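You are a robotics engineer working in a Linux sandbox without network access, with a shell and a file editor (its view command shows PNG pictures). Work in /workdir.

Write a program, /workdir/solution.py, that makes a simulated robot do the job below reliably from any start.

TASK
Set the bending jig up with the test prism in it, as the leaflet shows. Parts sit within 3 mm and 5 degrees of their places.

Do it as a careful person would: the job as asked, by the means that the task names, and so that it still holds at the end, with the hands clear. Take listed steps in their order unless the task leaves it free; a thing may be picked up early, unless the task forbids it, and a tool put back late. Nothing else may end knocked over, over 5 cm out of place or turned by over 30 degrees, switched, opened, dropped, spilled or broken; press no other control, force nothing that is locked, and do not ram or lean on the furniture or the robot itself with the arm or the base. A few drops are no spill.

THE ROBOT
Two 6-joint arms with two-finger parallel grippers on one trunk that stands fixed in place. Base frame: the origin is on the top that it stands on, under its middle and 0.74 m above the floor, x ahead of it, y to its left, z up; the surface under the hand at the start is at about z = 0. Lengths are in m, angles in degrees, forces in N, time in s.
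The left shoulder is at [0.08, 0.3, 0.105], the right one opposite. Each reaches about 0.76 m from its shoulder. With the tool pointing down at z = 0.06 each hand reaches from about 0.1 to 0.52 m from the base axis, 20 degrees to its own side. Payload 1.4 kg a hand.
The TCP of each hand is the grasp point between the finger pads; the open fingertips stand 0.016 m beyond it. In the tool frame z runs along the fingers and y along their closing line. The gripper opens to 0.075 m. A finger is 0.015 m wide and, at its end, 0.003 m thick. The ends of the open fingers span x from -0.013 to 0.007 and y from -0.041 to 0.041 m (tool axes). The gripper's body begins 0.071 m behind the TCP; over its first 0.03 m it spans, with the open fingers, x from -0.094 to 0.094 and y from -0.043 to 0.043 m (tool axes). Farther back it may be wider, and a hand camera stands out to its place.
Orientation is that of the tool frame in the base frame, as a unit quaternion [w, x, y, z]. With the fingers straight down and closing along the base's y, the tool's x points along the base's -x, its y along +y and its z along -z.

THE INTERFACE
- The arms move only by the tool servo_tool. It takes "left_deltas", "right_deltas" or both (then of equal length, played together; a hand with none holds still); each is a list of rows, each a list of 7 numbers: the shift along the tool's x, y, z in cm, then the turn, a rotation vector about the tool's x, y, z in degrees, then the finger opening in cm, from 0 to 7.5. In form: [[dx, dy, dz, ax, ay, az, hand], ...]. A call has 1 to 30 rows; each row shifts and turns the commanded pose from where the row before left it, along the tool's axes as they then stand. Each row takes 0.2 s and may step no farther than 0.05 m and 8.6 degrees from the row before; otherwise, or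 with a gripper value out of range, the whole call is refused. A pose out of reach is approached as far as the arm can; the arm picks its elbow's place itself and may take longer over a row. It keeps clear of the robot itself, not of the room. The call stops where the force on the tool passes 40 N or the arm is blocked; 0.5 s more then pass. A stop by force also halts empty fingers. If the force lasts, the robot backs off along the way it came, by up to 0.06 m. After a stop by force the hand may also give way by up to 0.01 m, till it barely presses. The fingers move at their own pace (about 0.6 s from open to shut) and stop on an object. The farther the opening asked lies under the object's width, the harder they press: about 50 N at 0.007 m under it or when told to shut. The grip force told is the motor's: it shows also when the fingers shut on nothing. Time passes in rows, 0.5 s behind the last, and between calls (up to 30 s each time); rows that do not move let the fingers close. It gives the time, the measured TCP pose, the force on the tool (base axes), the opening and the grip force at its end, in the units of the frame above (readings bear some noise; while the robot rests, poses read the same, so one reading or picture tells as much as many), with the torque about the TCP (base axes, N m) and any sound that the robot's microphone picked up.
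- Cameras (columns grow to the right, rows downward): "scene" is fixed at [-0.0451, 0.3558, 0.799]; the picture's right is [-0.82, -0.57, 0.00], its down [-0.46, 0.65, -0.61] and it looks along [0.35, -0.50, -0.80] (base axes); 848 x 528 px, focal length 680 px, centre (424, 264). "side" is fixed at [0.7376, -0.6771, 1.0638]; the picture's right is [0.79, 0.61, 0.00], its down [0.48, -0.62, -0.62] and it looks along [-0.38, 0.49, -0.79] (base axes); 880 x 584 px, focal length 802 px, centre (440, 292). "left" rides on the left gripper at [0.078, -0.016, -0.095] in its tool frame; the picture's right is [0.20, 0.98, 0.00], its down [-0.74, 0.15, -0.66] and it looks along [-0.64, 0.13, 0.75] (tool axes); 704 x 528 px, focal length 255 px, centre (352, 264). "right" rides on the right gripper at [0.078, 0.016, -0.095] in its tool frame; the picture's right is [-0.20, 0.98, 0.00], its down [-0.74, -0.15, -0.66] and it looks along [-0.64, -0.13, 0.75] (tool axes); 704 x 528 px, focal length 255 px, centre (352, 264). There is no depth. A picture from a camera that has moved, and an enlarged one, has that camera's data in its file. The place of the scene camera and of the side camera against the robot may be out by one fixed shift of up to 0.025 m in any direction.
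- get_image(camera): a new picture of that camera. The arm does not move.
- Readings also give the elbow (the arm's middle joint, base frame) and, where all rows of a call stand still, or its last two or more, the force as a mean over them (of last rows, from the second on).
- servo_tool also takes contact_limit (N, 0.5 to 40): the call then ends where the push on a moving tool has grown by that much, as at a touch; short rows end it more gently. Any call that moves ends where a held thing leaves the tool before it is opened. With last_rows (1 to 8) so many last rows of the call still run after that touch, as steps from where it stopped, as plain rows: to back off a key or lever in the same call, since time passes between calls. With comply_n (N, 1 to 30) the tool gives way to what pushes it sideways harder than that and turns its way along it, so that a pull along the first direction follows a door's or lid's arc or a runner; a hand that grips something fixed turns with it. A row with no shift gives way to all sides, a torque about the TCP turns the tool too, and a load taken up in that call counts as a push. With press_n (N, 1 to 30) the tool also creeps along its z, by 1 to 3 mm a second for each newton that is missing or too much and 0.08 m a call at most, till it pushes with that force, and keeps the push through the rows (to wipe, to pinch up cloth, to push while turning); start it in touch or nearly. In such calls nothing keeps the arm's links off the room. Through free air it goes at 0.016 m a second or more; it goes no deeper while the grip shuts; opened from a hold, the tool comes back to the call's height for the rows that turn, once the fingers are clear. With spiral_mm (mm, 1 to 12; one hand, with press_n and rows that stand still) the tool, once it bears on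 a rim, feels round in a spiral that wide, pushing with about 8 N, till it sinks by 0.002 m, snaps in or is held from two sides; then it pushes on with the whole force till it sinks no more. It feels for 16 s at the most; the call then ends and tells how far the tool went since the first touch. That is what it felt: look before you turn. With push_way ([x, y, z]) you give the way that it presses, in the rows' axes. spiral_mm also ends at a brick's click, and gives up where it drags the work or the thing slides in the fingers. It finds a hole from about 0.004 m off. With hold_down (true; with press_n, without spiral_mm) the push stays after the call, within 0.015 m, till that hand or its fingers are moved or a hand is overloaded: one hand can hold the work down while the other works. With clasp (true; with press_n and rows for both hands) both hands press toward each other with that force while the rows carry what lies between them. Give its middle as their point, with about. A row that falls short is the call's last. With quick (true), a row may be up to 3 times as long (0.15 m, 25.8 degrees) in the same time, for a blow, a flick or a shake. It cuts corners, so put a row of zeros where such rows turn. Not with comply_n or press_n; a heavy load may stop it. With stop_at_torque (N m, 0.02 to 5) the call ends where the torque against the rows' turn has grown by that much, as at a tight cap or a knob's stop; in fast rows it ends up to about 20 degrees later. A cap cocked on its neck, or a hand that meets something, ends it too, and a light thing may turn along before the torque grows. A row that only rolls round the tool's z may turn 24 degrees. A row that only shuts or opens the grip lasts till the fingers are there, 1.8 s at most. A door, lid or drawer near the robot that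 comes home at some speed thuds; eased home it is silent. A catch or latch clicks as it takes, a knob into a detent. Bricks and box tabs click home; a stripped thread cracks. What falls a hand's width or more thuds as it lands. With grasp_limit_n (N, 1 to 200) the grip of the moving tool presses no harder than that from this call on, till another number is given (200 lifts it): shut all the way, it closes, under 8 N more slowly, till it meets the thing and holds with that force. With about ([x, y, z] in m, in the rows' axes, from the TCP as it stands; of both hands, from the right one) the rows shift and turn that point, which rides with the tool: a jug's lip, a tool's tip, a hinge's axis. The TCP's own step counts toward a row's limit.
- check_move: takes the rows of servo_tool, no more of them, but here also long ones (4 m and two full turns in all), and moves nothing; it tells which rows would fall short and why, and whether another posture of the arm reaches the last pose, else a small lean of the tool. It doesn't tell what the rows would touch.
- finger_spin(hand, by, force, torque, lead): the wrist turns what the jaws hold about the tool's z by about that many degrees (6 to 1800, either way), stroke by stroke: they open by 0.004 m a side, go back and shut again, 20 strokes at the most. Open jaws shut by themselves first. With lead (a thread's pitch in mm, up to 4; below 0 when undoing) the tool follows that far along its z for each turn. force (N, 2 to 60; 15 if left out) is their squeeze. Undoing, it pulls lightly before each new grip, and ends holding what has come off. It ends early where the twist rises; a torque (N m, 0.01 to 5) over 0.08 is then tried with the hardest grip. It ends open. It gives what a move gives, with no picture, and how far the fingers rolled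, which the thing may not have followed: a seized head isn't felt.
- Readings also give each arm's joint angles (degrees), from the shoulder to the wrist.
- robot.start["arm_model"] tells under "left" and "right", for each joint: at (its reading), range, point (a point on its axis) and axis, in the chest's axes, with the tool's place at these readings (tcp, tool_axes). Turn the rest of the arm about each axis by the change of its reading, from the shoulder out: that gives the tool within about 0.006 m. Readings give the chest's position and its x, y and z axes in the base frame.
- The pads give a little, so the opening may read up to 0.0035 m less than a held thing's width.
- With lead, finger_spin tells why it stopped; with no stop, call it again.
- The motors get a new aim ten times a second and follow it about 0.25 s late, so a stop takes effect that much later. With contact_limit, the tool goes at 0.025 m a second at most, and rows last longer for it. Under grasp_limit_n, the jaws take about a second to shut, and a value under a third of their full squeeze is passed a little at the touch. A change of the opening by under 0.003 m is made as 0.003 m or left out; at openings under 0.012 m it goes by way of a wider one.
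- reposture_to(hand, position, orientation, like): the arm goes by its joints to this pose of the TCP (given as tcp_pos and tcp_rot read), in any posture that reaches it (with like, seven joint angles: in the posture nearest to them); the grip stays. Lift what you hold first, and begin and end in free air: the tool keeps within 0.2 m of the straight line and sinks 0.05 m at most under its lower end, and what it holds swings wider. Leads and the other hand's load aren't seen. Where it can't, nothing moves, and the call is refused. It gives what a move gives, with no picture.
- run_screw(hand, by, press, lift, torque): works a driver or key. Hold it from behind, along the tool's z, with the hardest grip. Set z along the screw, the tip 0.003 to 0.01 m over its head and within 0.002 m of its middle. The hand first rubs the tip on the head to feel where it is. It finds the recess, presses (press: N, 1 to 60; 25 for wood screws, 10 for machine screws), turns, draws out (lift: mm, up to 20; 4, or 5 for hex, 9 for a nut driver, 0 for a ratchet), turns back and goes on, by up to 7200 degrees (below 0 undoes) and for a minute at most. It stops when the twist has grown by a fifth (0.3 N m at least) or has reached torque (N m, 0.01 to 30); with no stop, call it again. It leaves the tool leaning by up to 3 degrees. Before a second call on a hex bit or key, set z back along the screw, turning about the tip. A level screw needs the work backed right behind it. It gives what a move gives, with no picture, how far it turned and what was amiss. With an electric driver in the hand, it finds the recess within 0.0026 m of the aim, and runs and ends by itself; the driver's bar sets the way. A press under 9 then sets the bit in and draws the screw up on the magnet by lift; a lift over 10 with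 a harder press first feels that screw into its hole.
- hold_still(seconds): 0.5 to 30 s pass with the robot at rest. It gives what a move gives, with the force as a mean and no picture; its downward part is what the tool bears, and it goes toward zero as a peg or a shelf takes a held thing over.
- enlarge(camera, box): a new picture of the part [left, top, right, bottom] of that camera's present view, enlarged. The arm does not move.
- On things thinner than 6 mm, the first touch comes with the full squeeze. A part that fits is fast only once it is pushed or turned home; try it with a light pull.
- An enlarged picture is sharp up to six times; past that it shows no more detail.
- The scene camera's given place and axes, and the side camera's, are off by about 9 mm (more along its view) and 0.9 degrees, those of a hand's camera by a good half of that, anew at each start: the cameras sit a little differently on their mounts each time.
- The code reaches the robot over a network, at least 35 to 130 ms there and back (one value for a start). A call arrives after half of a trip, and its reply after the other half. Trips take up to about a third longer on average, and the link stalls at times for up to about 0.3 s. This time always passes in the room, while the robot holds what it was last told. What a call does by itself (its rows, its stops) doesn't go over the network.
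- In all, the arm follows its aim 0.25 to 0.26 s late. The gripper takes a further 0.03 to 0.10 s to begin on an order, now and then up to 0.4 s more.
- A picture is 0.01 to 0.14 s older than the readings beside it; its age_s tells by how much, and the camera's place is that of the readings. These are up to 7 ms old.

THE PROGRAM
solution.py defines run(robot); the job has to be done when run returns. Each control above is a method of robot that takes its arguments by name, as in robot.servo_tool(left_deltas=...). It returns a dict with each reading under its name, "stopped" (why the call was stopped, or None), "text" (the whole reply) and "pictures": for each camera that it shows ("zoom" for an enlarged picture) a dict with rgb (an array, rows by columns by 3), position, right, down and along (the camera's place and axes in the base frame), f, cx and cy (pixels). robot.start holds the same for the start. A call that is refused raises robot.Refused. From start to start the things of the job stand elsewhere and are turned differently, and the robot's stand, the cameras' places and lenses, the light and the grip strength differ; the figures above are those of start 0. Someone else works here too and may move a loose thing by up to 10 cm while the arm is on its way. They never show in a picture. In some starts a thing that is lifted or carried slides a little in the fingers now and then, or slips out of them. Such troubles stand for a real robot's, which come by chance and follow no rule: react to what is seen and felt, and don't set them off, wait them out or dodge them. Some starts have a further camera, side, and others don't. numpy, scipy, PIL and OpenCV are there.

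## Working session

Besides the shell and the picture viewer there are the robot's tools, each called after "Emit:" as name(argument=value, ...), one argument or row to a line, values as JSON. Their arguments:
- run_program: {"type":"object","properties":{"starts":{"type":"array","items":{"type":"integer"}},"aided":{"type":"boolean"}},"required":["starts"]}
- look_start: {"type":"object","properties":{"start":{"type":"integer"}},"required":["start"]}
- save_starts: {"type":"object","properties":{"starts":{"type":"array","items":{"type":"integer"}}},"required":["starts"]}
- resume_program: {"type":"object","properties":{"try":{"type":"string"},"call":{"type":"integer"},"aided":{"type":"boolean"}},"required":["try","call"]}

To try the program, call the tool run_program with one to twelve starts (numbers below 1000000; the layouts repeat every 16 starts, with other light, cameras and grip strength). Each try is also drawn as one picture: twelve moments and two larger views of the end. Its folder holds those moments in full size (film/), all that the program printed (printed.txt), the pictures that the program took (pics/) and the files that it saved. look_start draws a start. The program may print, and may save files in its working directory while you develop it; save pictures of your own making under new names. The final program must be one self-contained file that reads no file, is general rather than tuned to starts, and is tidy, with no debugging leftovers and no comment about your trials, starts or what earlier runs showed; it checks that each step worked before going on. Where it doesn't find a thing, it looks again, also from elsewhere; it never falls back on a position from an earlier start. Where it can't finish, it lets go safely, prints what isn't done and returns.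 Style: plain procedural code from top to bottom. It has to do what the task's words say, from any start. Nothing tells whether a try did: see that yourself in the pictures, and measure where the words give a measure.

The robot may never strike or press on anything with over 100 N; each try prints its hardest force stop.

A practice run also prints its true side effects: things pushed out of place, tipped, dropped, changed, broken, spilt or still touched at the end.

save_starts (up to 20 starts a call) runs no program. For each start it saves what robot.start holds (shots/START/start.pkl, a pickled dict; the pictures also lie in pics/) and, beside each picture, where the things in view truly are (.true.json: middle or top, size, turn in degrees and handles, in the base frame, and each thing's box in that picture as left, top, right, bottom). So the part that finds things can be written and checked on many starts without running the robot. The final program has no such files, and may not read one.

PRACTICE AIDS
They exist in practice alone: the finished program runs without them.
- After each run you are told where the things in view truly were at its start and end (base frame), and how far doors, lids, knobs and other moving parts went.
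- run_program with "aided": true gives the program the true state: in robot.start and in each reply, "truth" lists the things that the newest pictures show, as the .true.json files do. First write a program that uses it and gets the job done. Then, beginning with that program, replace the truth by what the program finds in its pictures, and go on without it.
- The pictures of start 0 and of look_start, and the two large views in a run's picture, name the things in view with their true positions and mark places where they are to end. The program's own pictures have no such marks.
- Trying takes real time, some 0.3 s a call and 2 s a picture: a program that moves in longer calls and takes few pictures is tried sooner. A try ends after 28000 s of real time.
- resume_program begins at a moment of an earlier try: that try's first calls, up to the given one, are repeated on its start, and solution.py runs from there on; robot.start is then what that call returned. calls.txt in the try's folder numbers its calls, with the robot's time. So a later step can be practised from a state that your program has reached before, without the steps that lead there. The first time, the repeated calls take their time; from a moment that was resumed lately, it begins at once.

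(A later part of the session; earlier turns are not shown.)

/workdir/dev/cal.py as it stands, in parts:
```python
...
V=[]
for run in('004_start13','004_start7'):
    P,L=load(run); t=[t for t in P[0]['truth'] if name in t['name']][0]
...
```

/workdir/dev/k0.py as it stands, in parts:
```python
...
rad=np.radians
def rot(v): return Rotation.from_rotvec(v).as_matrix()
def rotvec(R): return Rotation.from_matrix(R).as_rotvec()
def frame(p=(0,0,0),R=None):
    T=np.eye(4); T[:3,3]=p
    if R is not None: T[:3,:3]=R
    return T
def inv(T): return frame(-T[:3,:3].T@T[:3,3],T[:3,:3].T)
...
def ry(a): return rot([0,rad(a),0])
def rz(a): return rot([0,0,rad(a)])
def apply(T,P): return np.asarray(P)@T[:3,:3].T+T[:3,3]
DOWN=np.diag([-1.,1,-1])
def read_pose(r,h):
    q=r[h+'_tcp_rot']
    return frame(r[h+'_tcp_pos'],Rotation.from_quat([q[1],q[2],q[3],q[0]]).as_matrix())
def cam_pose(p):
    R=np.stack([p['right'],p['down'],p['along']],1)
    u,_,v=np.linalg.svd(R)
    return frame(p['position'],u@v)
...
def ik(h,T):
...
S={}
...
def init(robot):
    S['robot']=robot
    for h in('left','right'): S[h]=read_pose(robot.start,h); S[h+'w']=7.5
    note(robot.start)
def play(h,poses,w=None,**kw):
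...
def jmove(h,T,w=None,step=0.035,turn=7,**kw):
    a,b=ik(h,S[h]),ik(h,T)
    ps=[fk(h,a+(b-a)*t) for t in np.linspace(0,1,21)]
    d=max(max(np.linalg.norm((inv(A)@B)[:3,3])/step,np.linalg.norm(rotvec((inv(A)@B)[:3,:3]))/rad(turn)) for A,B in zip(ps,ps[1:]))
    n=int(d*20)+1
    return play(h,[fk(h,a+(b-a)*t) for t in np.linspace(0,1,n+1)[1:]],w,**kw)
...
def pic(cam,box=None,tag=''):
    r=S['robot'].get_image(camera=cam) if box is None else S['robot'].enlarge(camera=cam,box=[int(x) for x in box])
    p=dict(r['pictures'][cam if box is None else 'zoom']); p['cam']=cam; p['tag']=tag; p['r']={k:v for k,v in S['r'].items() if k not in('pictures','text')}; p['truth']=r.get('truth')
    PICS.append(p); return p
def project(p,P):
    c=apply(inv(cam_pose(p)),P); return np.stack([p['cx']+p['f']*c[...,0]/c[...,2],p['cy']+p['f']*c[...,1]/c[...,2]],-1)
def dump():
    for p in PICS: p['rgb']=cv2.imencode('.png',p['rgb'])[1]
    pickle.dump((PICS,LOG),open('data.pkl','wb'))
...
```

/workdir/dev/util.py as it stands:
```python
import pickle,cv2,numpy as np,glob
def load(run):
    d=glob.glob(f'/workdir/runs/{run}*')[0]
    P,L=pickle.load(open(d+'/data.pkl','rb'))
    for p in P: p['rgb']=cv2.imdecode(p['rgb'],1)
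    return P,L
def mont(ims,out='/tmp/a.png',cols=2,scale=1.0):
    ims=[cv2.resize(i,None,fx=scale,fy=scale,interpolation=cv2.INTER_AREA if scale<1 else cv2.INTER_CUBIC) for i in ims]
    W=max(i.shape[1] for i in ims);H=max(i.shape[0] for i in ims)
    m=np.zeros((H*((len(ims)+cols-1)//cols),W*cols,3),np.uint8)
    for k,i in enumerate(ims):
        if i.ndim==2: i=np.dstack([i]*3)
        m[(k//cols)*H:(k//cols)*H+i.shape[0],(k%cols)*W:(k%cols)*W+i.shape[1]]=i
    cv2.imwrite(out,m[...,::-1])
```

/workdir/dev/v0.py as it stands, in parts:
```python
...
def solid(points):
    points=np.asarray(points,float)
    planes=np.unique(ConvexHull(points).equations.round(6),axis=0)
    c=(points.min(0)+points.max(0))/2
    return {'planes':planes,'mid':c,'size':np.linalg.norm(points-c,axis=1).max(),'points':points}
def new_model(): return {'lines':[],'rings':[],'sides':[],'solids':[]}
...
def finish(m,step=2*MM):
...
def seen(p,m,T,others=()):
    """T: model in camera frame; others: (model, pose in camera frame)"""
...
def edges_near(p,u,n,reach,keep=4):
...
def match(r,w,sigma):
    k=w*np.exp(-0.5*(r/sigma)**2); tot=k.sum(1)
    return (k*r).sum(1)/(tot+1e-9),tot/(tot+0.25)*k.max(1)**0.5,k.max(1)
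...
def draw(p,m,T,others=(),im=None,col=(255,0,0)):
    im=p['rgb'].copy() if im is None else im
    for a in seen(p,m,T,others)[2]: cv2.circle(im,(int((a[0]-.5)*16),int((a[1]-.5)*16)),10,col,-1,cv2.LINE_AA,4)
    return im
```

View /tmp/a.png

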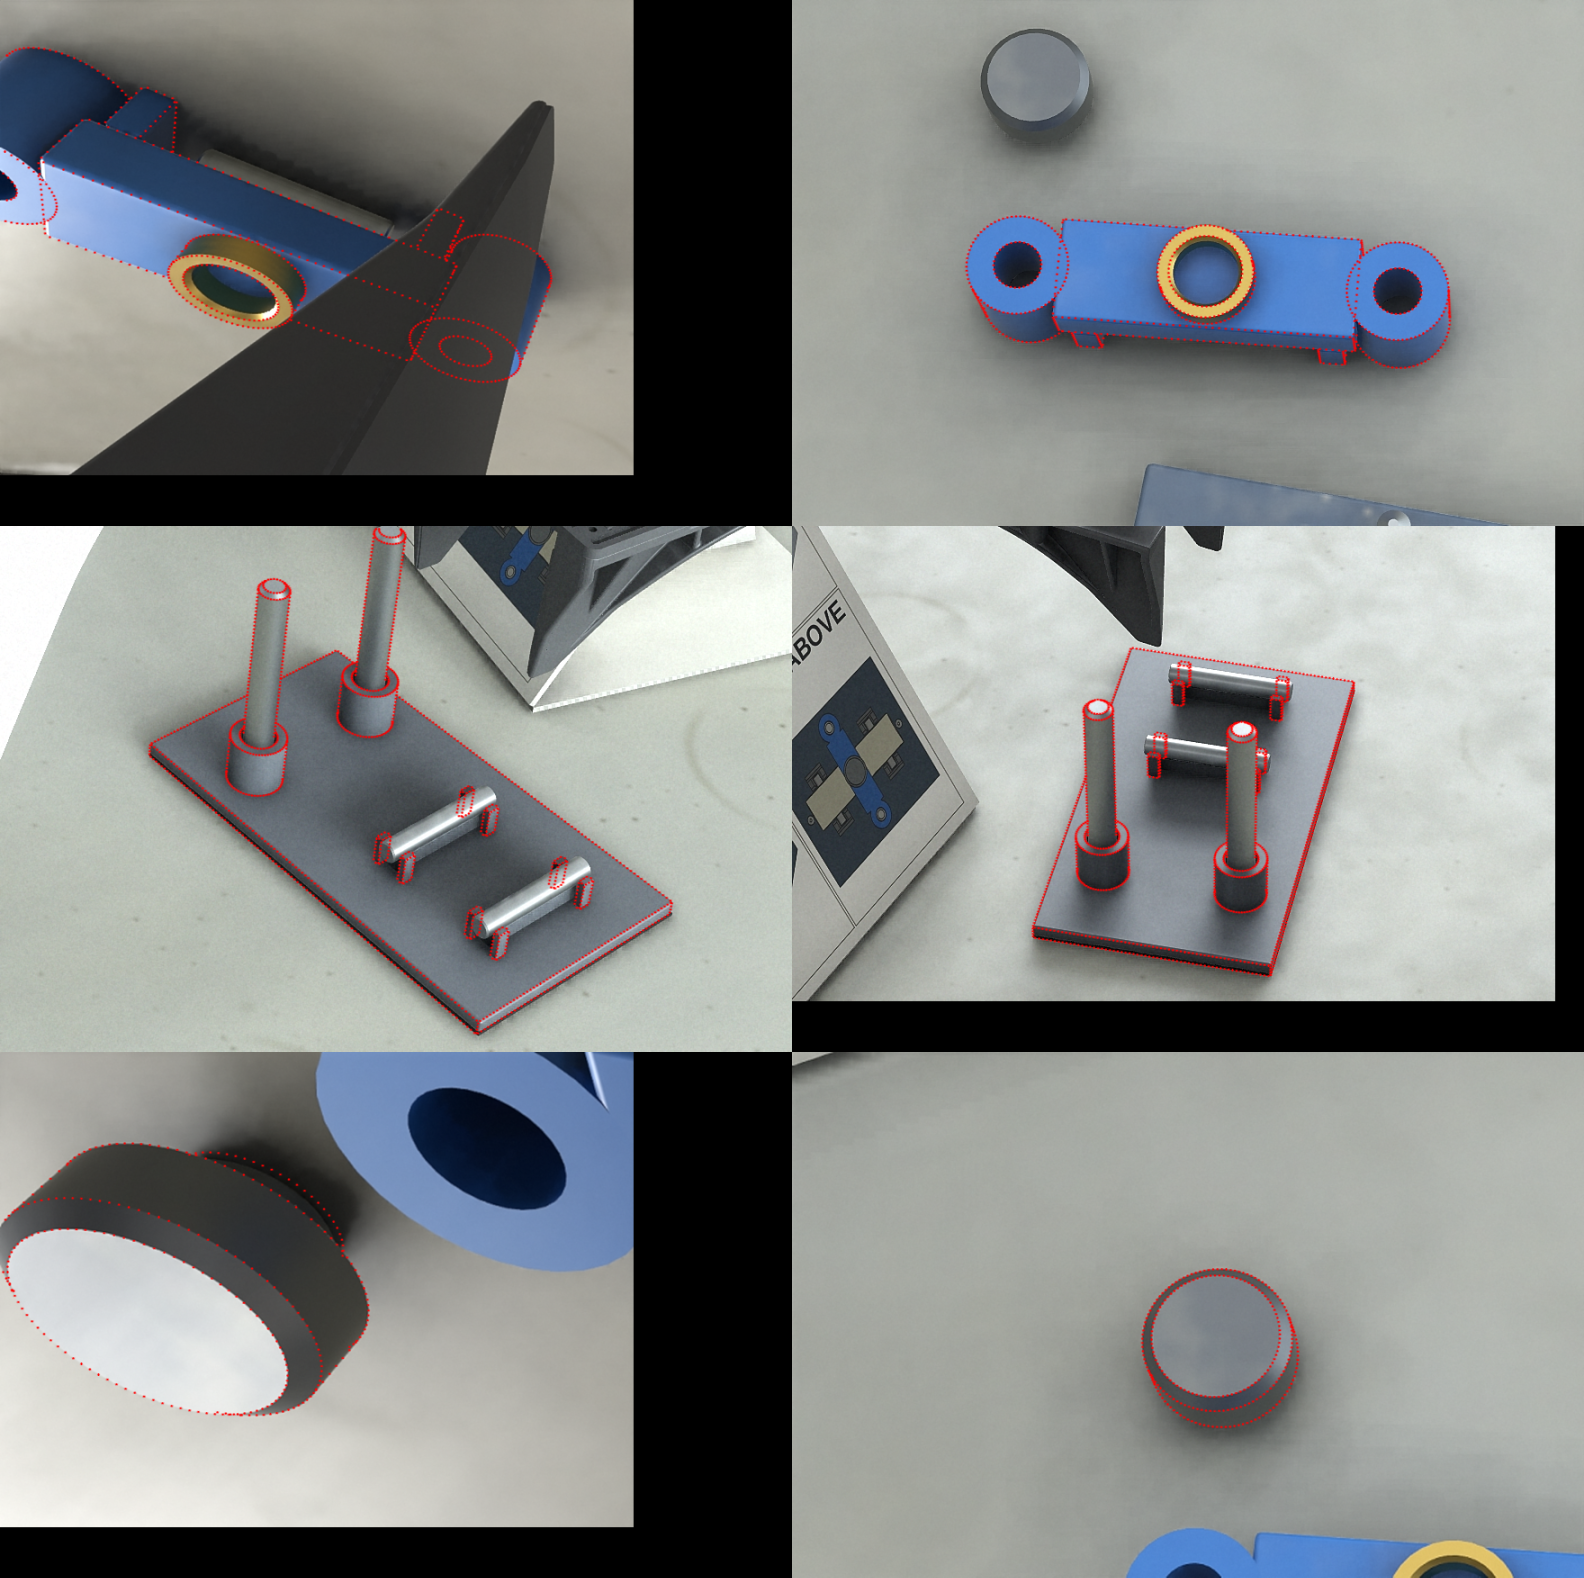

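```bash
cd /workdir; python3 dev/cal.py cross hy,h | tail -2
cat > dev/tour.py <<'EOF'
def zoom_on(cam,p0,c,half,tag):
    u=project(p0,np.array(c)); d=np.linalg.norm(np.array(c)-p0['position']); s=half*p0['f']/d
    H,W=p0['rgb'].shape[:2]
    if not(0<u[0]<W and 0<u[1]<H): return
    b=[max(0,u[0]-s*W/H),max(0,u[1]-s),min(W,u[0]+s*W/H),min(H,u[1]+s)]
    return pic(cam,b,tag)
def run(robot):
    init(robot)
    for h,s in(('left',1),('right',-1)):
        jmove(h,frame([0.40,0.33*s,0.19],ry(-25)@DOWN))
    for h,s in(('left',1),('right',-1)):
        jmove(h,frame([0.36,0.52*s,0.17],rz(35*s)@ry(-10)@DOWN))
        for w in(7.5,5.0,3.0,1.4):
            play(h,[S[h]]*4,w); pic(h,tag=f'fing'); pic(h,[240,190,470,362],tag=f'fingz')
        pic(h,[310,200,430,290],tag=f'fingzz')
        play(h,[S[h]]*4,4.0)
    jmove('left',frame([0.33,0.13,0.22],rz(-50)@ry(-65)@DOWN))
    for roll in(0,-45,-90,45,90,-115):
        jmove('right',frame([0.42,-0.10,0.20],rz(25)@ry(-25)@rz(roll)@DOWN))
        p=pic('left',tag='other'); zoom_on('left',p,apply(S['right'],[0,0,-0.05]),0.11,'otherz')
        for cam in('scene','side'): zoom_on(cam,robot.start['pictures'][cam],apply(S['right'],[0,0,-0.05]),0.12,'otherf')
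    dump()
EOF
cat dev/k0.py dev/tour.py > solution.py; python3 - <<'EOF'
exec(open('/workdir/dev/k0.py').read())
for h,T in [('left',frame([0.40,0.33,0.19],ry(-25)@DOWN)),('left',frame([0.36,0.52,0.17],rz(35)@ry(-10)@DOWN)),('left',frame([0.33,0.13,0.22],rz(-50)@ry(-65)@DOWN))]+[('right',frame([0.42,-0.10,0.20],rz(25)@ry(-25)@rz(r)@DOWN)) for r in (0,-45,-90,45,90,-115)]:
    print(np.degrees(ik(h,T)).round())
EOF
```

```text
{'h': 32, 'bx': 15.5, 'by': 45.69, 'z0': 16.04, 'z1': 31.84, 'rr': 14.48, 'rz': 38.96, 'rc': 11.12, 'hy': 58, 'hr': 15.45, 'hi': 7.25, 'h0': 0.14, 'fx': 15.57, 'fy0': 34.22, 'fy1': 41.9}
[0.8, 0.81, 0.83, 0.82, 0.79, 0.72, 0.79, 0.73, 0.55]
[ 6.  3. 87. 65.  2.  5.]
[36. 25. 63. 82.  0.  1.]
[-20. -31. 127.  22.  27.  14.]
[29. 21. 64. 71.  2.  4.]
[25. 17. 70. 68. -0. 45.]
[22.  9. 82. 63. -1. 88.]
[ 34.  18.  68.  69.   4. -37.]
[ 37.  11.  80.  64.   5. -79.]
[ 23.   5.  89.  61.  -1. 113.]
```

Emit:
run_program(
  starts=[4],
  aided=true,
)

```text
start 4: the program ran to its end; ended at 52 s after 63 calls; force stops 0; side effects: none; picture: runs/005_start4/film.png
truly, at the start (base frame, m): bending jig base middle [0.49, 0.105, 0.026], turned -92.0 degrees; support roller middle [0.345, -0.3, 0.021], turned -80.0 degrees; guide column middle [0.297, -0.227, 0.063], turned -80.0 degrees; support roller middle [0.354, -0.354, 0.021], turned -80.0 degrees; guide column middle [0.366, -0.215, 0.063], turned -80.0 degrees; test prism middle [0.335, 0.127, 0.02], turned -103.0 degrees; crosshead middle [0.311, -0.048, 0.019], turned 159.0 degrees; pressure pad middle [0.299, 0.281, 0.011], turned 63.0 degrees; jig parts board middle [0.342, -0.28, 0.016], turned -80.0 degrees; leaflet middle [0.731, 0.001, 0.133], turned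 -88.0 degrees
truly, at the end (base frame, m): bending jig base middle [0.49, 0.105, 0.026], turned -92.0 degrees; support roller middle [0.345, -0.3, 0.021], turned -80.0 degrees; guide column middle [0.297, -0.227, 0.063], turned -80.0 degrees; support roller middle [0.354, -0.354, 0.021], turned -80.0 degrees; guide column middle [0.366, -0.215, 0.063], turned -80.0 degrees; test prism middle [0.335, 0.127, 0.02], turned -103.0 degrees; crosshead middle [0.311, -0.048, 0.019], turned 159.0 degrees; pressure pad middle [0.299, 0.281, 0.011], turned 63.0 degrees; jig parts board middle [0.342, -0.28, 0.016], turned -80.0 degrees; leaflet middle [0.731, 0.001, 0.133], turned -88.0 degrees
```

```bash
cd /workdir; python3 -c "
exec(open('dev/util.py').read())
P,L=load('005')
g=lambda i:(255*(i/255.)**0.55).astype(np.uint8)
print([(i,p['cam'],p['tag']) for i,p in enumerate(P) if i>17])
mont([g(p['rgb']) for p in P if p['tag']=='otherz'],cols=3,scale=0.85)
mont([g(P[i]['rgb']) for i in (3,8,12,17)],'/tmp/b.png',cols=2)
"
```

```text
[(18, 'left', 'other'), (19, 'left', 'otherz'), (20, 'scene', 'otherf'), (21, 'side', 'otherf'), (22, 'left', 'other'), (23, 'left', 'otherz'), (24, 'scene', 'otherf'), (25, 'side', 'otherf'), (26, 'left', 'other'), (27, 'left', 'otherz'), (28, 'scene', 'otherf'), (29, 'side', 'otherf'), (30, 'left', 'other'), (31, 'left', 'otherz'), (32, 'scene', 'otherf'), (33, 'side', 'otherf'), (34, 'left', 'other'), (35, 'left', 'otherz'), (36, 'scene', 'otherf'), (37, 'side', 'otherf'), (38, 'left', 'other'), (39, 'left', 'otherz'), (40, 'scene', 'otherf'), (41, 'side', 'otherf')]
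```

View /tmp/a.png

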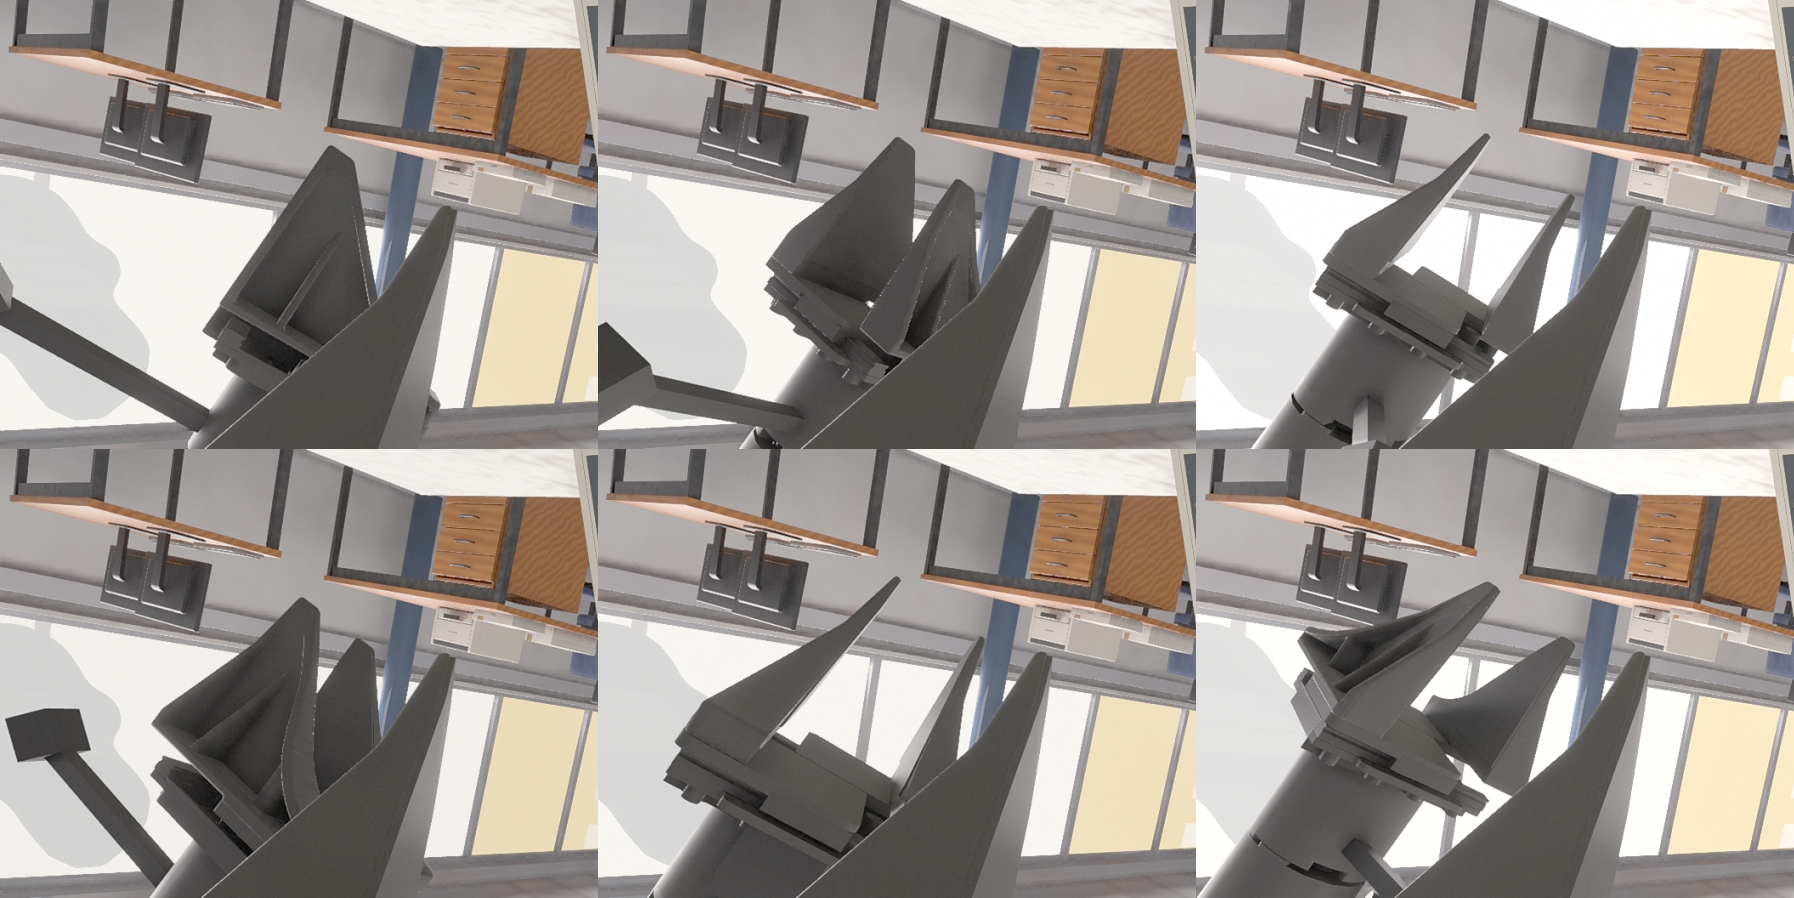

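View /tmp/b.png

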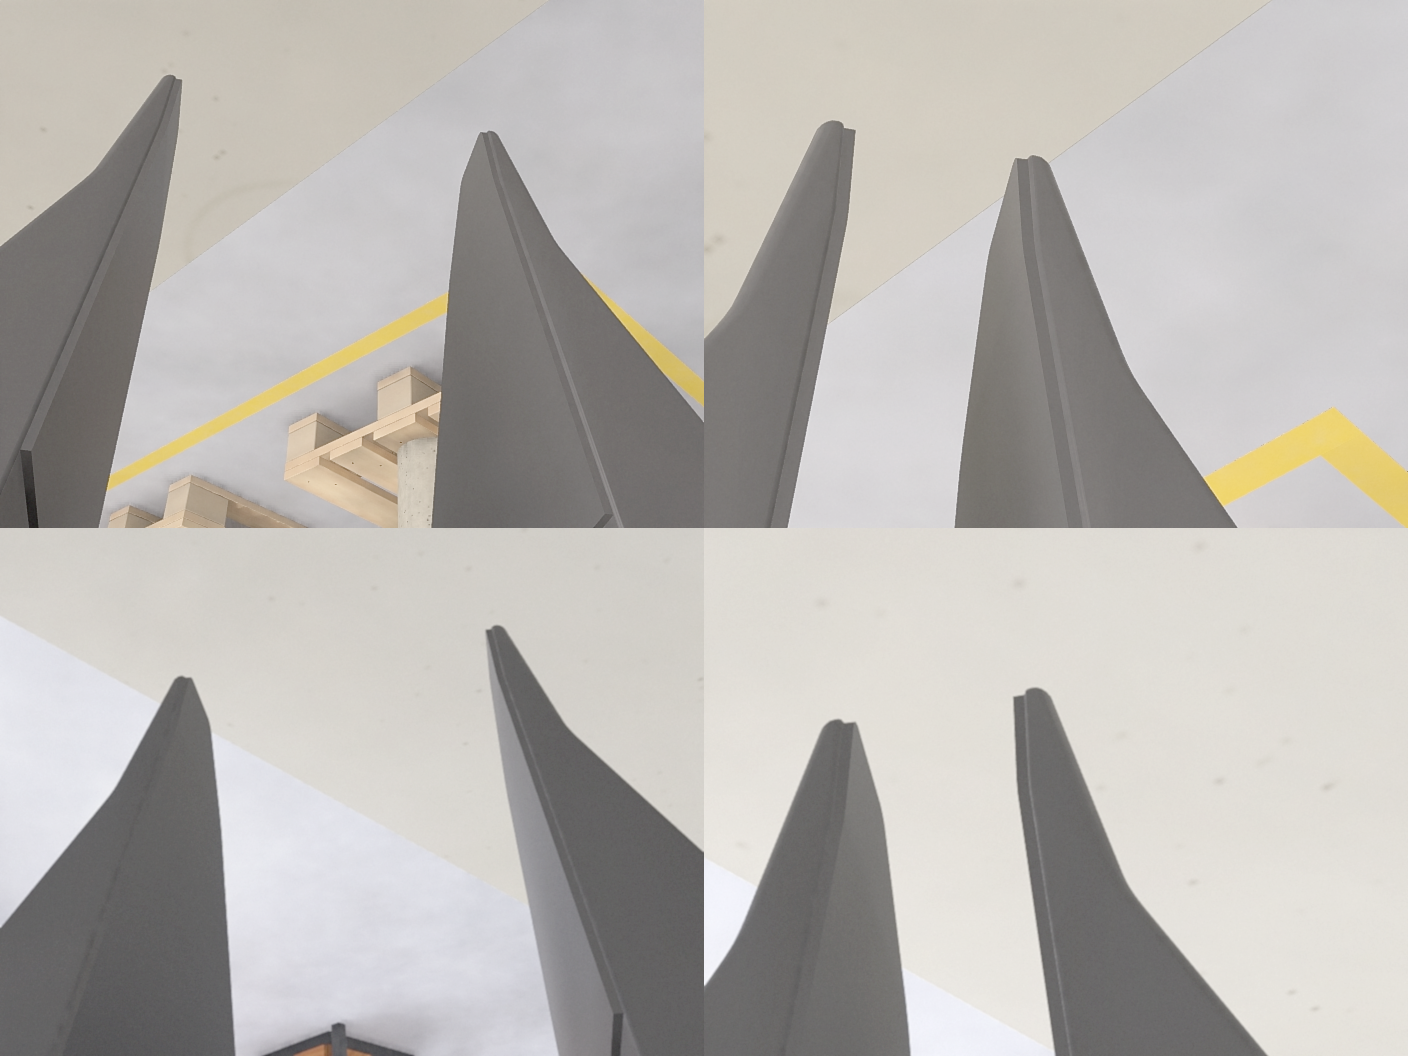

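```bash
cd /workdir; cat > /tmp/t.py <<'EOF'
for f in('k0','util','v0'): exec(open(f'dev/{f}.py').read())
np.set_printoptions(precision=1,suppress=True,linewidth=150)
def mount(h):
    s=-1 if h=='left' else 1
    pos=np.array([0.078,0.016*s,-0.095]); al=np.array([-0.64,-0.13*s,0.755]); al/=np.linalg.norm(al)
    r=np.array([-0.2*s,0.98,0]); r-=al*(r@al); r/=np.linalg.norm(r)
    return frame(pos,np.stack([r,np.cross(al,r),al],1))
for h in('left','right'):
    Cs=[inv(read_pose(st,h))@cam_pose(st['pictures'][h]) for st in[pickle.load(open(f'shots/{s}/start.pkl','rb')) for s in range(16)]]
    print(h,np.mean([c[:3,3] for c in Cs],0)*1000,np.round(np.mean([c[:3,:3] for c in Cs],0),4).tolist(),np.degrees(Rotation.from_matrix([c[:3,:3] for c in Cs]).mean().as_rotvec()).round(2).tolist())
P,L=load('005')
C=mount('left')
def ray(p,u): return C[:3,:3]@[(u[0]-p['cx'])/p['f'],(u[1]-p['cy'])/p['f'],1]
def pair(p,a,b,w):
    A=np.stack([ray(p,a),-ray(p,b)],1); t=np.linalg.lstsq(A,[0,-w,0],rcond=None)[0]
    return (C[:3,3]+t[0]*ray(p,a))*1000,(C[:3,3]+t[1]*ray(p,b))*1000
p=P[3]; w=p['r']['left_gripper_width']; print(w)
print('tip',pair(p,(182,80),(481,133),w)); print('padlow',pair(p,(34,451),(604,516),w))
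X=pair(p,(182,80),(481,133),w)[1]/1000
def on(p,u,ax,v): d=ray(p,u); return (C[:3,3]+d*(v-C[ax,3])/d[ax])*1000
print('back',[on(p,u,1,X[1]) for u in((462,183),(450,280),(441,400),(432,527))])
print('outer',[on(p,u,0,0.007) for u in((497,135),(558,245),(703,420),(165,79),(97,171),(0,245))])
g=lambda i:(255*(i/255.)**0.55).astype(np.uint8)
mont([g(P[0]['rgb']),g(P[9]['rgb'])],scale=1.2)
EOF
python3 /tmp/t.py
```

```text
left [ 77.7 -16.1 -94.2] [[0.2028, -0.7387, -0.6427], [0.9792, 0.1534, 0.1327], [0.0005, -0.6563, 0.7545]] [-34.31, -27.97, 74.7]
right [ 77.9  16.1 -95.1] [[-0.2029, -0.7389, -0.6426], [0.9792, -0.1531, -0.1331], [-0.0, -0.6562, 0.7546]] [-29.48, -36.21, 96.83]
0.05
tip (array([ 10.2, -28.5,  14.9]), array([10.1, 21.5, 14.8]))
padlow (array([ 18.2, -29.7, -58.5]), array([ 18.1,  20.3, -58.6]))
back [array([-0.7, 21.5, 14.8]), array([-12.6,  21.5,   2.2]), array([-24. ,  21.5, -15. ]), array([-34.8,  21.5, -31.8])]
outer [array([ 7. , 26.2, 20.1]), array([ 7. , 31.5, -7.7]), array([  7. ,  44.1, -37.3]), array([  7. , -31.8,  19.5]), array([  7. , -36.6,  -7.3]), array([  7. , -44.2, -24.4])]
```

View /tmp/a.png

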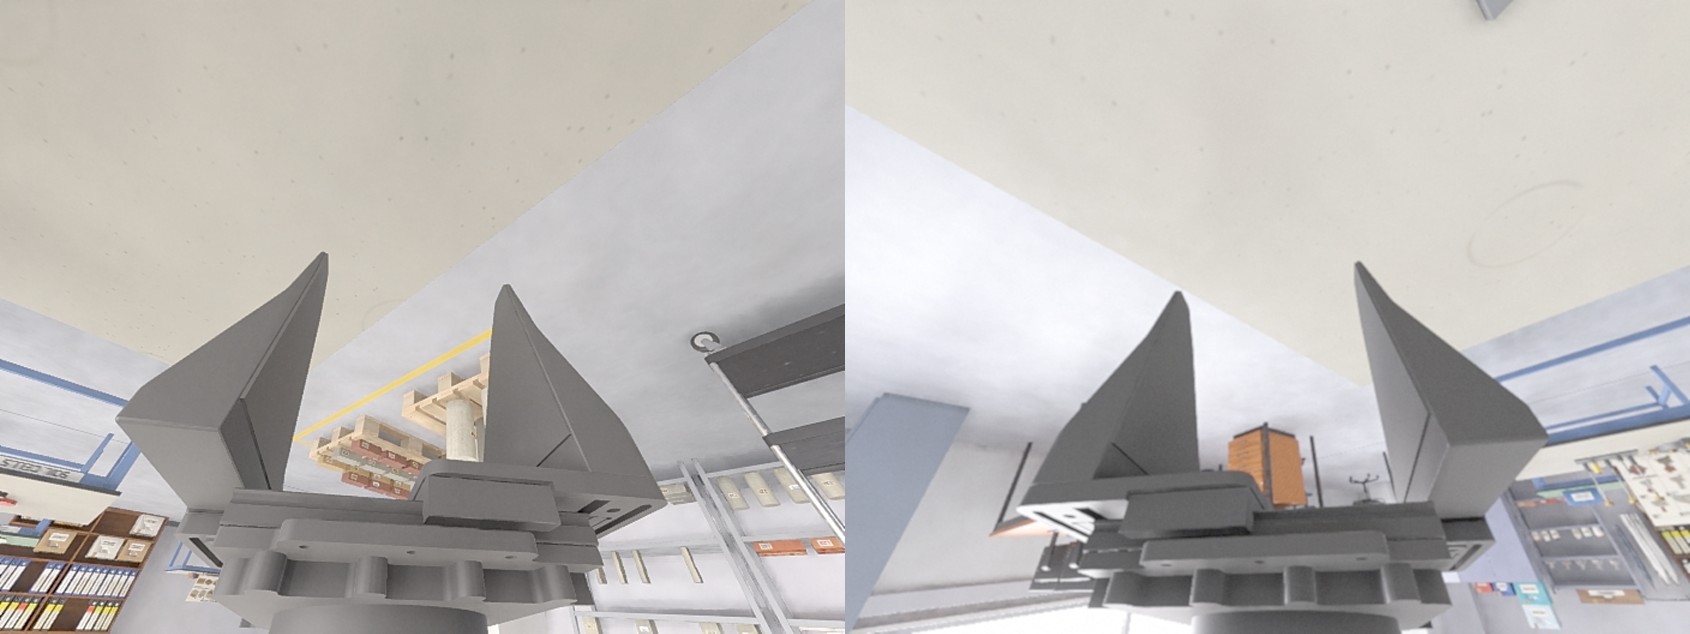

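```bash
cd /workdir; cat > dev/calf.py <<'EOF'
for f in('k0','util','v0'): exec(open(f'dev/{f}.py').read())
np.set_printoptions(precision=1,suppress=True,linewidth=150)
def mount(h):
    return frame([0.078,-0.016,-0.0945],rot(rad([-34.31,-27.97,74.7]))) if h=='left' else frame([0.078,0.016,-0.095],rot(rad([-29.48,-36.21,96.83])))
def fing(d,w):
    m=new_model()
    for s in(1,-1):
        y=w*500+d['g']
        F=[(d['fx0'],y,d['z0']),(d['fx1'],y,d['fz1']),(d['fx2'],y,-56)]
        B=[(d['bx0'],y,d['bz0']),(d['bx1'],y,2),(d['bx2'],y,-15),(d['bx3'],y,-32),(d['bx4'],y,-52)]
        O=[(d['ox0'],y+d['t0'],d['oz0']),(d['ox1'],y+d['t1'],d['oz1']),(d['ox2'],y+d['t2'],d['oz2'])]
        F,B,O=[np.array(a)*[1,s,1]*MM for a in(F,B,O)]
        for pl in(F,B,O): m['lines']+=list(zip(pl,pl[1:]))
        m['lines']+=[(F[0],B[0]),(F[0]+[0,0,d['up']*MM],O[0]+[0,0,d['up2']*MM])]
        m['solids'].append(solid(np.vstack([F[:2],B[:2],O[:2],[F[1]+(F[2]-F[1])*0.15]])))
        m['solids'].append(solid(np.vstack([F[1]+(F[2]-F[1])*0.15,F[2],B[2:],O[1:]])))
    return finish(m,1.0*MM)
d=dict(g=0,fx0=6,z0=15,fx1=8,fz1=7,fx2=14,bx0=-4.8,bz0=15,bx1=-16.7,bx2=-28,bx3=-39,bx4=-51,ox0=6,t0=3,oz0=15,ox1=9,t1=7.5,oz1=-13,ox2=14,t2=28,oz2=-58,up=0.3,up2=0.5)
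G=[]
for run in('004_start13','004_start7','005'):
    P,L=load(run)
    for h in('left','right'):
        ps=[p for p in P if p['cam']==h and p['tag'].startswith('fing') and p['r'][h+'_gripper_width']>0.005]
        G.append([h,[(p,p['r'][h+'_gripper_width']) for p in ps],inv(mount(h))])
for s in range(16):
    st=pickle.load(open(f'shots/{s}/start.pkl','rb'))
    if s not in(4,7,13):
        for h in('left','right'): G.append([h,[(st['pictures'][h],st[h+'_gripper_width'])],inv(mount(h))])
for g in G:
    p,w=g[1][0]; g[2]=fit(p,fing(d,w),g[2],spread=(5,3,2,1,0.5),prior=(0.004,0.005),centre=mount(g[0])[:3,3])[0]
keys=[k for k in d if k not in('z0',)]
for it,mm in enumerate((2,2,1.5,1.5,1,1,1,0.7,0.7,0.5,0.5,0.35,0.3,0.25,0.2,0.2,0.2,0.2)):
    A=np.eye(len(keys))*1; b=np.zeros(len(keys)); k=len(keys); cache={}; back=[]
    for g in G:
        H=np.zeros((k+6,k+6)); r=np.zeros(k+6); T=g[2]; eye=inv(T)[:3,3]
        for p,w in g[1]:
            w=round(w,4)
            if w not in cache: cache[w]=(fing(d,w),[fing({**d,q:d[q]+1e-3},w) for q in keys])
            m,ms=cache[w]
            i,PP,u,n=seen(p,m,T); c=apply(T,PP); sg=max(mm*MM*p['f']/np.median(c[:,2]),0.7)
            off,ww=edges_near(p,u,n,2.5*sg+1); e,wt,_=match(off,ww,sg)
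            gr=(np.stack([n[:,0],n[:,1],-(n[:,0]*c[:,0]+n[:,1]*c[:,1])/c[:,2]],1)*(p['f']/c[:,2:]))@T[:3,:3]
            cols=[(gr*(mk['P'][i]-PP)).sum(1)/1e-3 if len(mk['P'])==len(m['P']) else 0*e for mk in ms]
            J=np.hstack([np.stack(cols,1),gr*MM,np.cross(PP-eye,gr)*rad(1)])/sg; H+=(J*wt[:,None]).T@J/4; r+=(J*wt[:,None]).T@e/sg/4
        D=mount(g[0])@T; e0=mount(g[0])[:3,3]
        x=np.r_[(e0-eye)/MM,np.degrees(rotvec(D[:3,:3]))]; Lp=np.diag([1/9.]*3+[1/0.16]*3)
        H[k:,k:]+=Lp; r[k:]-=Lp@x
        Hi=np.linalg.inv(H[k:,k:]); K=H[:k,k:]@Hi; A+=H[:k,:k]-K@H[k:,:k]; b+=r[:k]-K@r[k:]; back.append((Hi,r[k:],H[k:,:k],eye,x))
    dx=np.linalg.solve(A,b)
    for q,x in zip(keys,dx): d[q]+=float(x)
    for g,(Hi,r,B,eye,x) in zip(G,back):
        y=Hi@(r-B@dx); g[2]=g[2]@frame(eye+y[:3]*MM,rot(rad(y[3:])))@frame(-eye)
print({k:round(v,2) for k,v in d.items()})
X=np.array([b[4] for b in back]); print(X[:6]); print(X.mean(0),X.std(0),abs(X).max(0))
gm=lambda p:{**p,'rgb':(255*(p['rgb']/255.)**0.55).astype(np.uint8)}
mont([draw(gm(G[a][1][b][0]),fing(d,G[a][1][b][1]),G[a][2]) for a,b in((4,0),(4,3),(5,3),(5,8))])
EOF
time python3 dev/calf.py
```

```text
{'g': 0.77, 'fx0': 3.7, 'z0': 15, 'fx1': 5.08, 'fz1': 11.6, 'fx2': 13.38, 'bx0': -5.27, 'bz0': 15.33, 'bx1': -17.5, 'bx2': -28.51, 'bx3': -39.59, 'bx4': -51.47, 'ox0': 6.78, 't0': 1.97, 'oz0': 13.48, 'ox1': 7.45, 't1': 6.82, 'oz1': -16.57, 'ox2': 13.68, 't2': 21.7, 'oz2': -60.74, 'up': 1.72, 'up2': -0.16}
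[[ 5.3 -2.3  3.6 -0.7 -0.7 -0.2]
 [-1.1  4.9 -3.8  1.  -1.   0.5]
 [ 1.4 -5.2 -5.9 -1.2 -0.5 -0.2]
 [-0.8  3.2 -0.2  1.3  0.  -0.2]
 [ 3.6 -4.4  3.9 -0.4 -0.3 -0.3]
 [ 0.2  1.3  2.4  0.3 -0.2  0.8]]
[ 0.1  0.3  1.3 -0.1  0.  -0. ] [4.2 3.4 4.6 0.8 0.4 0.3] [ 9.2  6.7 11.3  1.5  1.   0.8]
real	0m11.443s
user	0m10.401s
sys	0m1.090s
```

View /tmp/a.png

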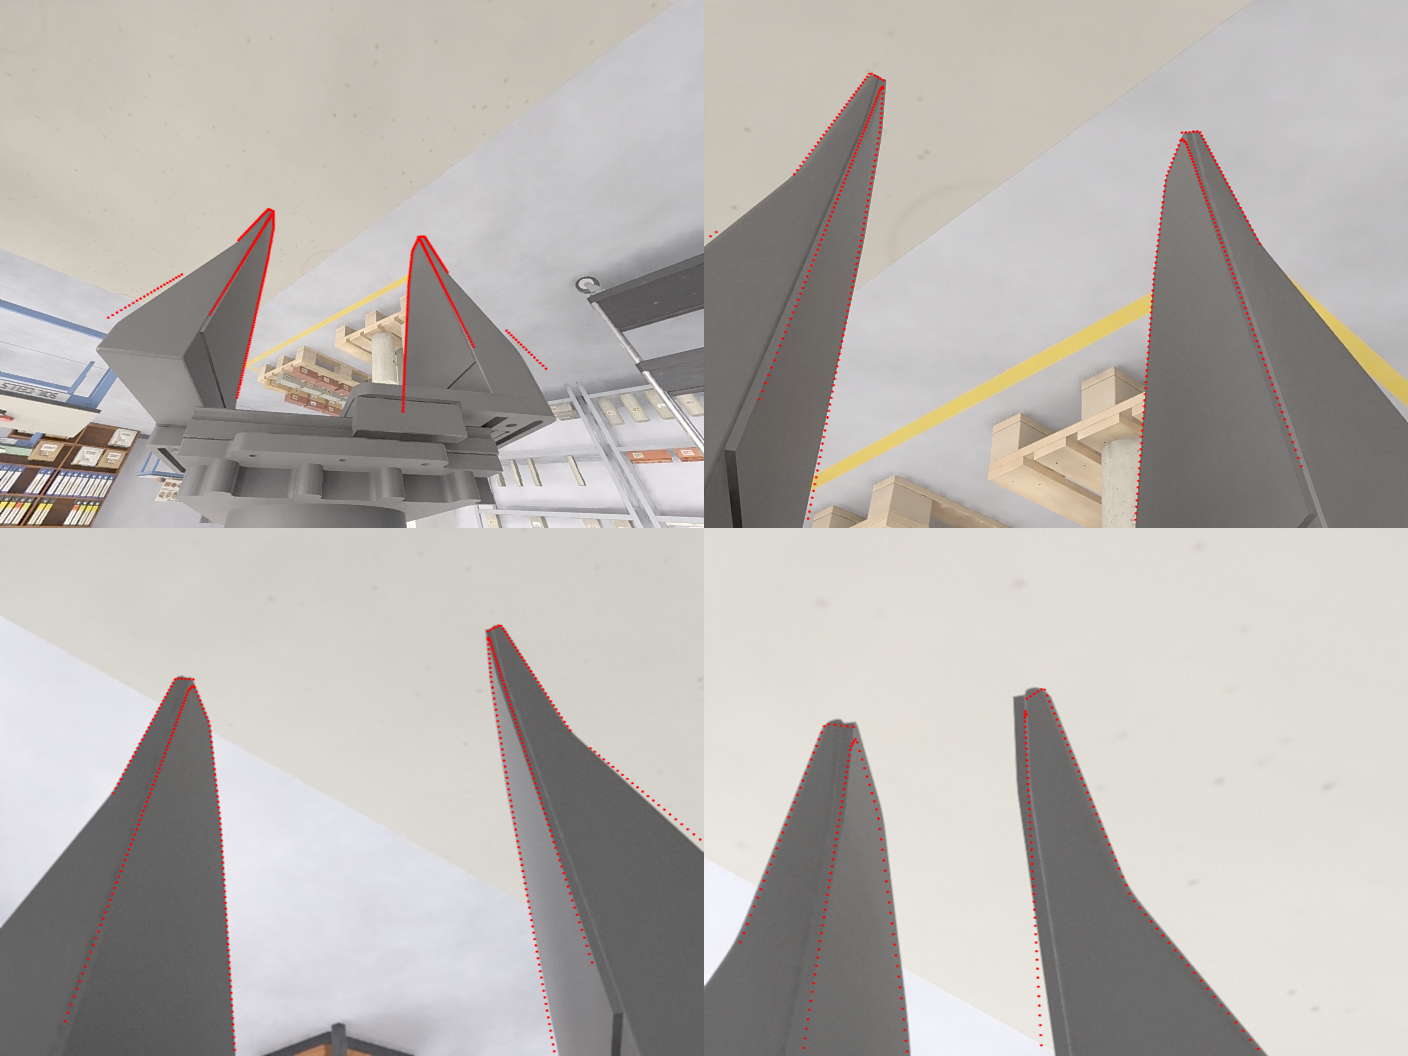

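```bash
cd /workdir; python3 - <<'EOF'
s=open('dev/calf.py').read()
a=s.index('def fing'); b=s.index('G=[]')
s=s[:a]+'''def fing(d,w):
    m=new_model()
    for s in(1,-1):
        y=w*500+d['g']
        F=[(d['fx0'],y,d['z0']),(d['fx1'],y,d['fz1']),(d['fx2'],y,-56)]
        B=[(d['bx0'],y,d['z0']),(d['bx1'],y,2),(d['bx2'],y,-15),(d['bx3'],y,-32),(d['bx4'],y,-45)]
        O=[(d['ox0'],y+d['t0'],d['oz0']),(d['ox1'],y+d['t1'],d['oz1']),(d['ox2'],y+d['t2'],-54)]
        F,B,O=[np.array(a)*[1,s,1]*MM for a in(F,B,O)]
        for pl in(F,B,O): m['lines']+=list(zip(pl,pl[1:]))
        m['lines']+=[(F[0],B[0]),(F[0]+[0,0,d['up']*MM],O[0]+[0,0,d['up2']*MM])]
        m['solids'].append(solid(np.vstack([F,B[[0,-1]],F+[0,s*1.5*MM,0],B[[0,-1]]+[0,s*1.5*MM,0]])-[0,0,0]))
        m['solids'][-1]=solid(np.vstack([F,F+[0,s*2*MM,0],F+[-8*MM,0,-3*MM],F+[-8*MM,s*2*MM,-3*MM]]))
    return finish(m,1.0*MM)
d=dict(g=0,fx0=6.3,z0=15,fx1=8.3,fz1=7,fx2=14.2,bx0=-4.5,bx1=-16.4,bx2=-27.8,bx3=-38.6,bx4=-47,ox0=6.3,t0=3.2,oz0=15,ox1=9.4,t1=6.2,oz1=-15,ox2=13.5,t2=18.6,up=0.3,up2=0.5)
'''+s[b:]
s=s.replace("if k not in('z0',)","if k not in('z0',)").replace("(2,2,1.5,1.5,1,1,1,0.7,0.7,0.5,0.5,0.35,0.3,0.25,0.2,0.2,0.2,0.2)","(1,0.7,0.5,0.5,0.4,0.3,0.3,0.25,0.2,0.2,0.2,0.15,0.15,0.15,0.15,0.15,0.15,0.15)").replace("A=np.eye(len(keys))*1;","A=np.eye(len(keys))*1; A[0,0]+=1e6*(it<12);").replace('[1/9.]*3+[1/0.16]*3','[1/16.]*3+[1/0.16]*3')
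open('dev/calf.py','w').write(s)
EOF
time python3 dev/calf.py
```

```text
{'g': 0.22, 'fx0': 5.13, 'z0': 15, 'fx1': 6.23, 'fz1': 12.44, 'fx2': 14.11, 'bx0': -3.83, 'bx1': -15.76, 'bx2': -27.07, 'bx3': -39.73, 'bx4': -49.56, 'ox0': 7.11, 't0': 2.58, 'oz0': 15.26, 'ox1': 7.47, 't1': 7.39, 'oz1': -12.93, 'ox2': 7.65, 't2': 24.31, 'up': 1.79, 'up2': -0.07}
[[ 4.2 -1.2  1.  -0.2 -0.3 -0.1]
 [-2.1  3.3 -6.4  0.4 -0.6  0.2]
 [ 0.2 -4.2 -8.5 -0.6 -0.  -0.1]
 [-1.4  1.2 -2.3  0.5  0.2 -0.6]
 [ 2.8 -3.2  1.9  0.1 -0.2 -0.1]
 [-1.2 -0.1 -0.6 -0.4  0.4  0.7]]
[-0.4  0.5 -0.5 -0.1 -0.   0. ] [4.3 3.  4.7 0.3 0.3 0.3] [9.3 5.5 9.9 0.6 0.6 0.7]
real	0m10.152s
user	0m9.389s
sys	0m0.844s
```

View /tmp/a.png

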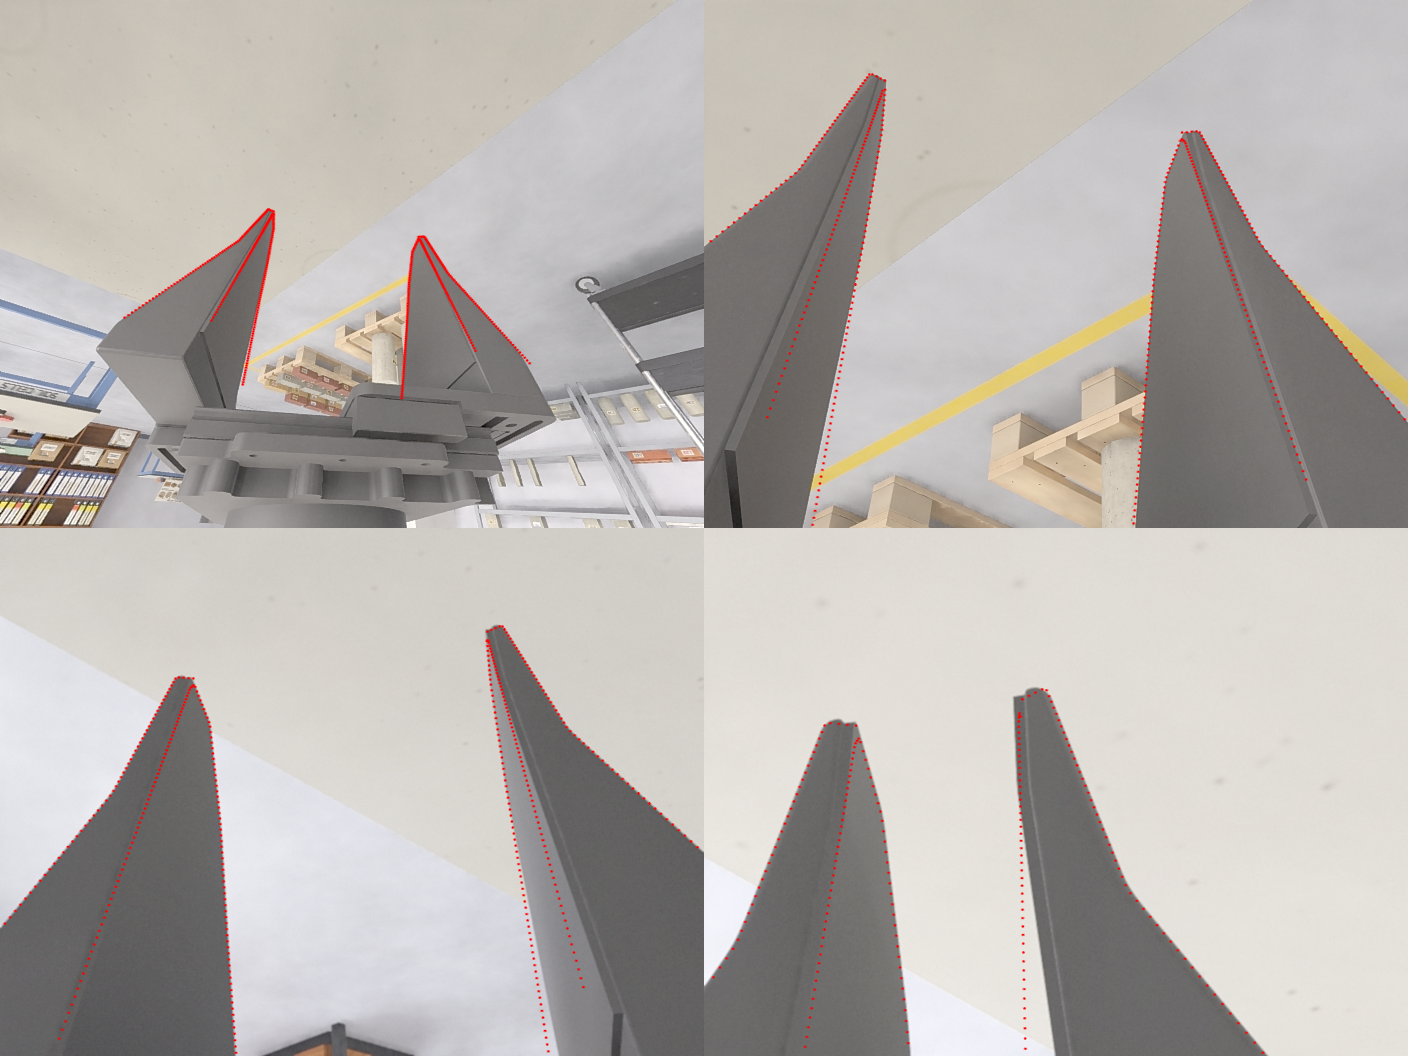

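```bash
cd /workdir; python3 - <<'EOF'
s=open('dev/calf.py').read()
s=s.replace("        F,B,O=[np.array(a)*[1,s,1]*MM for a in(F,B,O)]","        F,B=[[(a,b+d['toe']*(15-c)/70,c) for a,b,c in l] for l in(F,B)]\n        F,B,O=[np.array(a)*[1,s,1]*MM for a in(F,B,O)]")
s=s.replace("(d['fx2'],y,-56)","(d['fx2'],y,-52)")
a=s.index('d=dict('); b=s.index('G=[]')
s=s[:a]+"d=dict(g=0,toe=3.4,fx0=6.3,z0=15,fx1=7.2,fz1=7,fx2=7.2,bx0=-4.5,bx1=-17.5,bx2=-30.5,bx3=-43.5,bx4=-54,ox0=6.5,t0=2.8,oz0=15.3,ox1=7.3,t1=7.4,oz1=-13,ox2=7.5,t2=24.3,up=0.3,up2=0.3)\n"+s[b:]
open('dev/calf.py','w').write(s)
EOF
time python3 dev/calf.py
```

```text
{'g': -0.39, 'toe': 3.82, 'fx0': 8.14, 'z0': 15, 'fx1': 6.99, 'fz1': 1.94, 'fx2': 7.64, 'bx0': -2.73, 'bx1': -17.7, 'bx2': -32.54, 'bx3': -47.31, 'bx4': -58.52, 'ox0': 7.08, 't0': 3.32, 'oz0': 16.18, 'ox1': 7.24, 't1': 8.05, 'oz1': -10.77, 'ox2': 7.11, 't2': 26.19, 'up': -0.67, 'up2': 0.69}
[[  4.2  -1.1  -1.   -0.1  -0.2  -0.1]
 [ -2.2   3.   -8.5   0.2  -0.4   0.1]
 [  0.3  -3.8 -10.6  -0.4   0.1   0. ]
 [ -1.4   0.8  -4.4   0.3   0.3  -0.6]
 [  2.9  -3.1  -0.2   0.1  -0.1  -0.1]
 [ -1.1  -0.4  -2.7  -0.6   0.5   0.6]]
[-0.1  0.4 -2.4 -0.1 -0.   0. ] [4.4 3.1 4.9 0.2 0.3 0.2] [ 9.8  5.9 11.2  0.6  0.6  0.6]
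real	0m10.408s
user	0m9.666s
sys	0m0.819s
```

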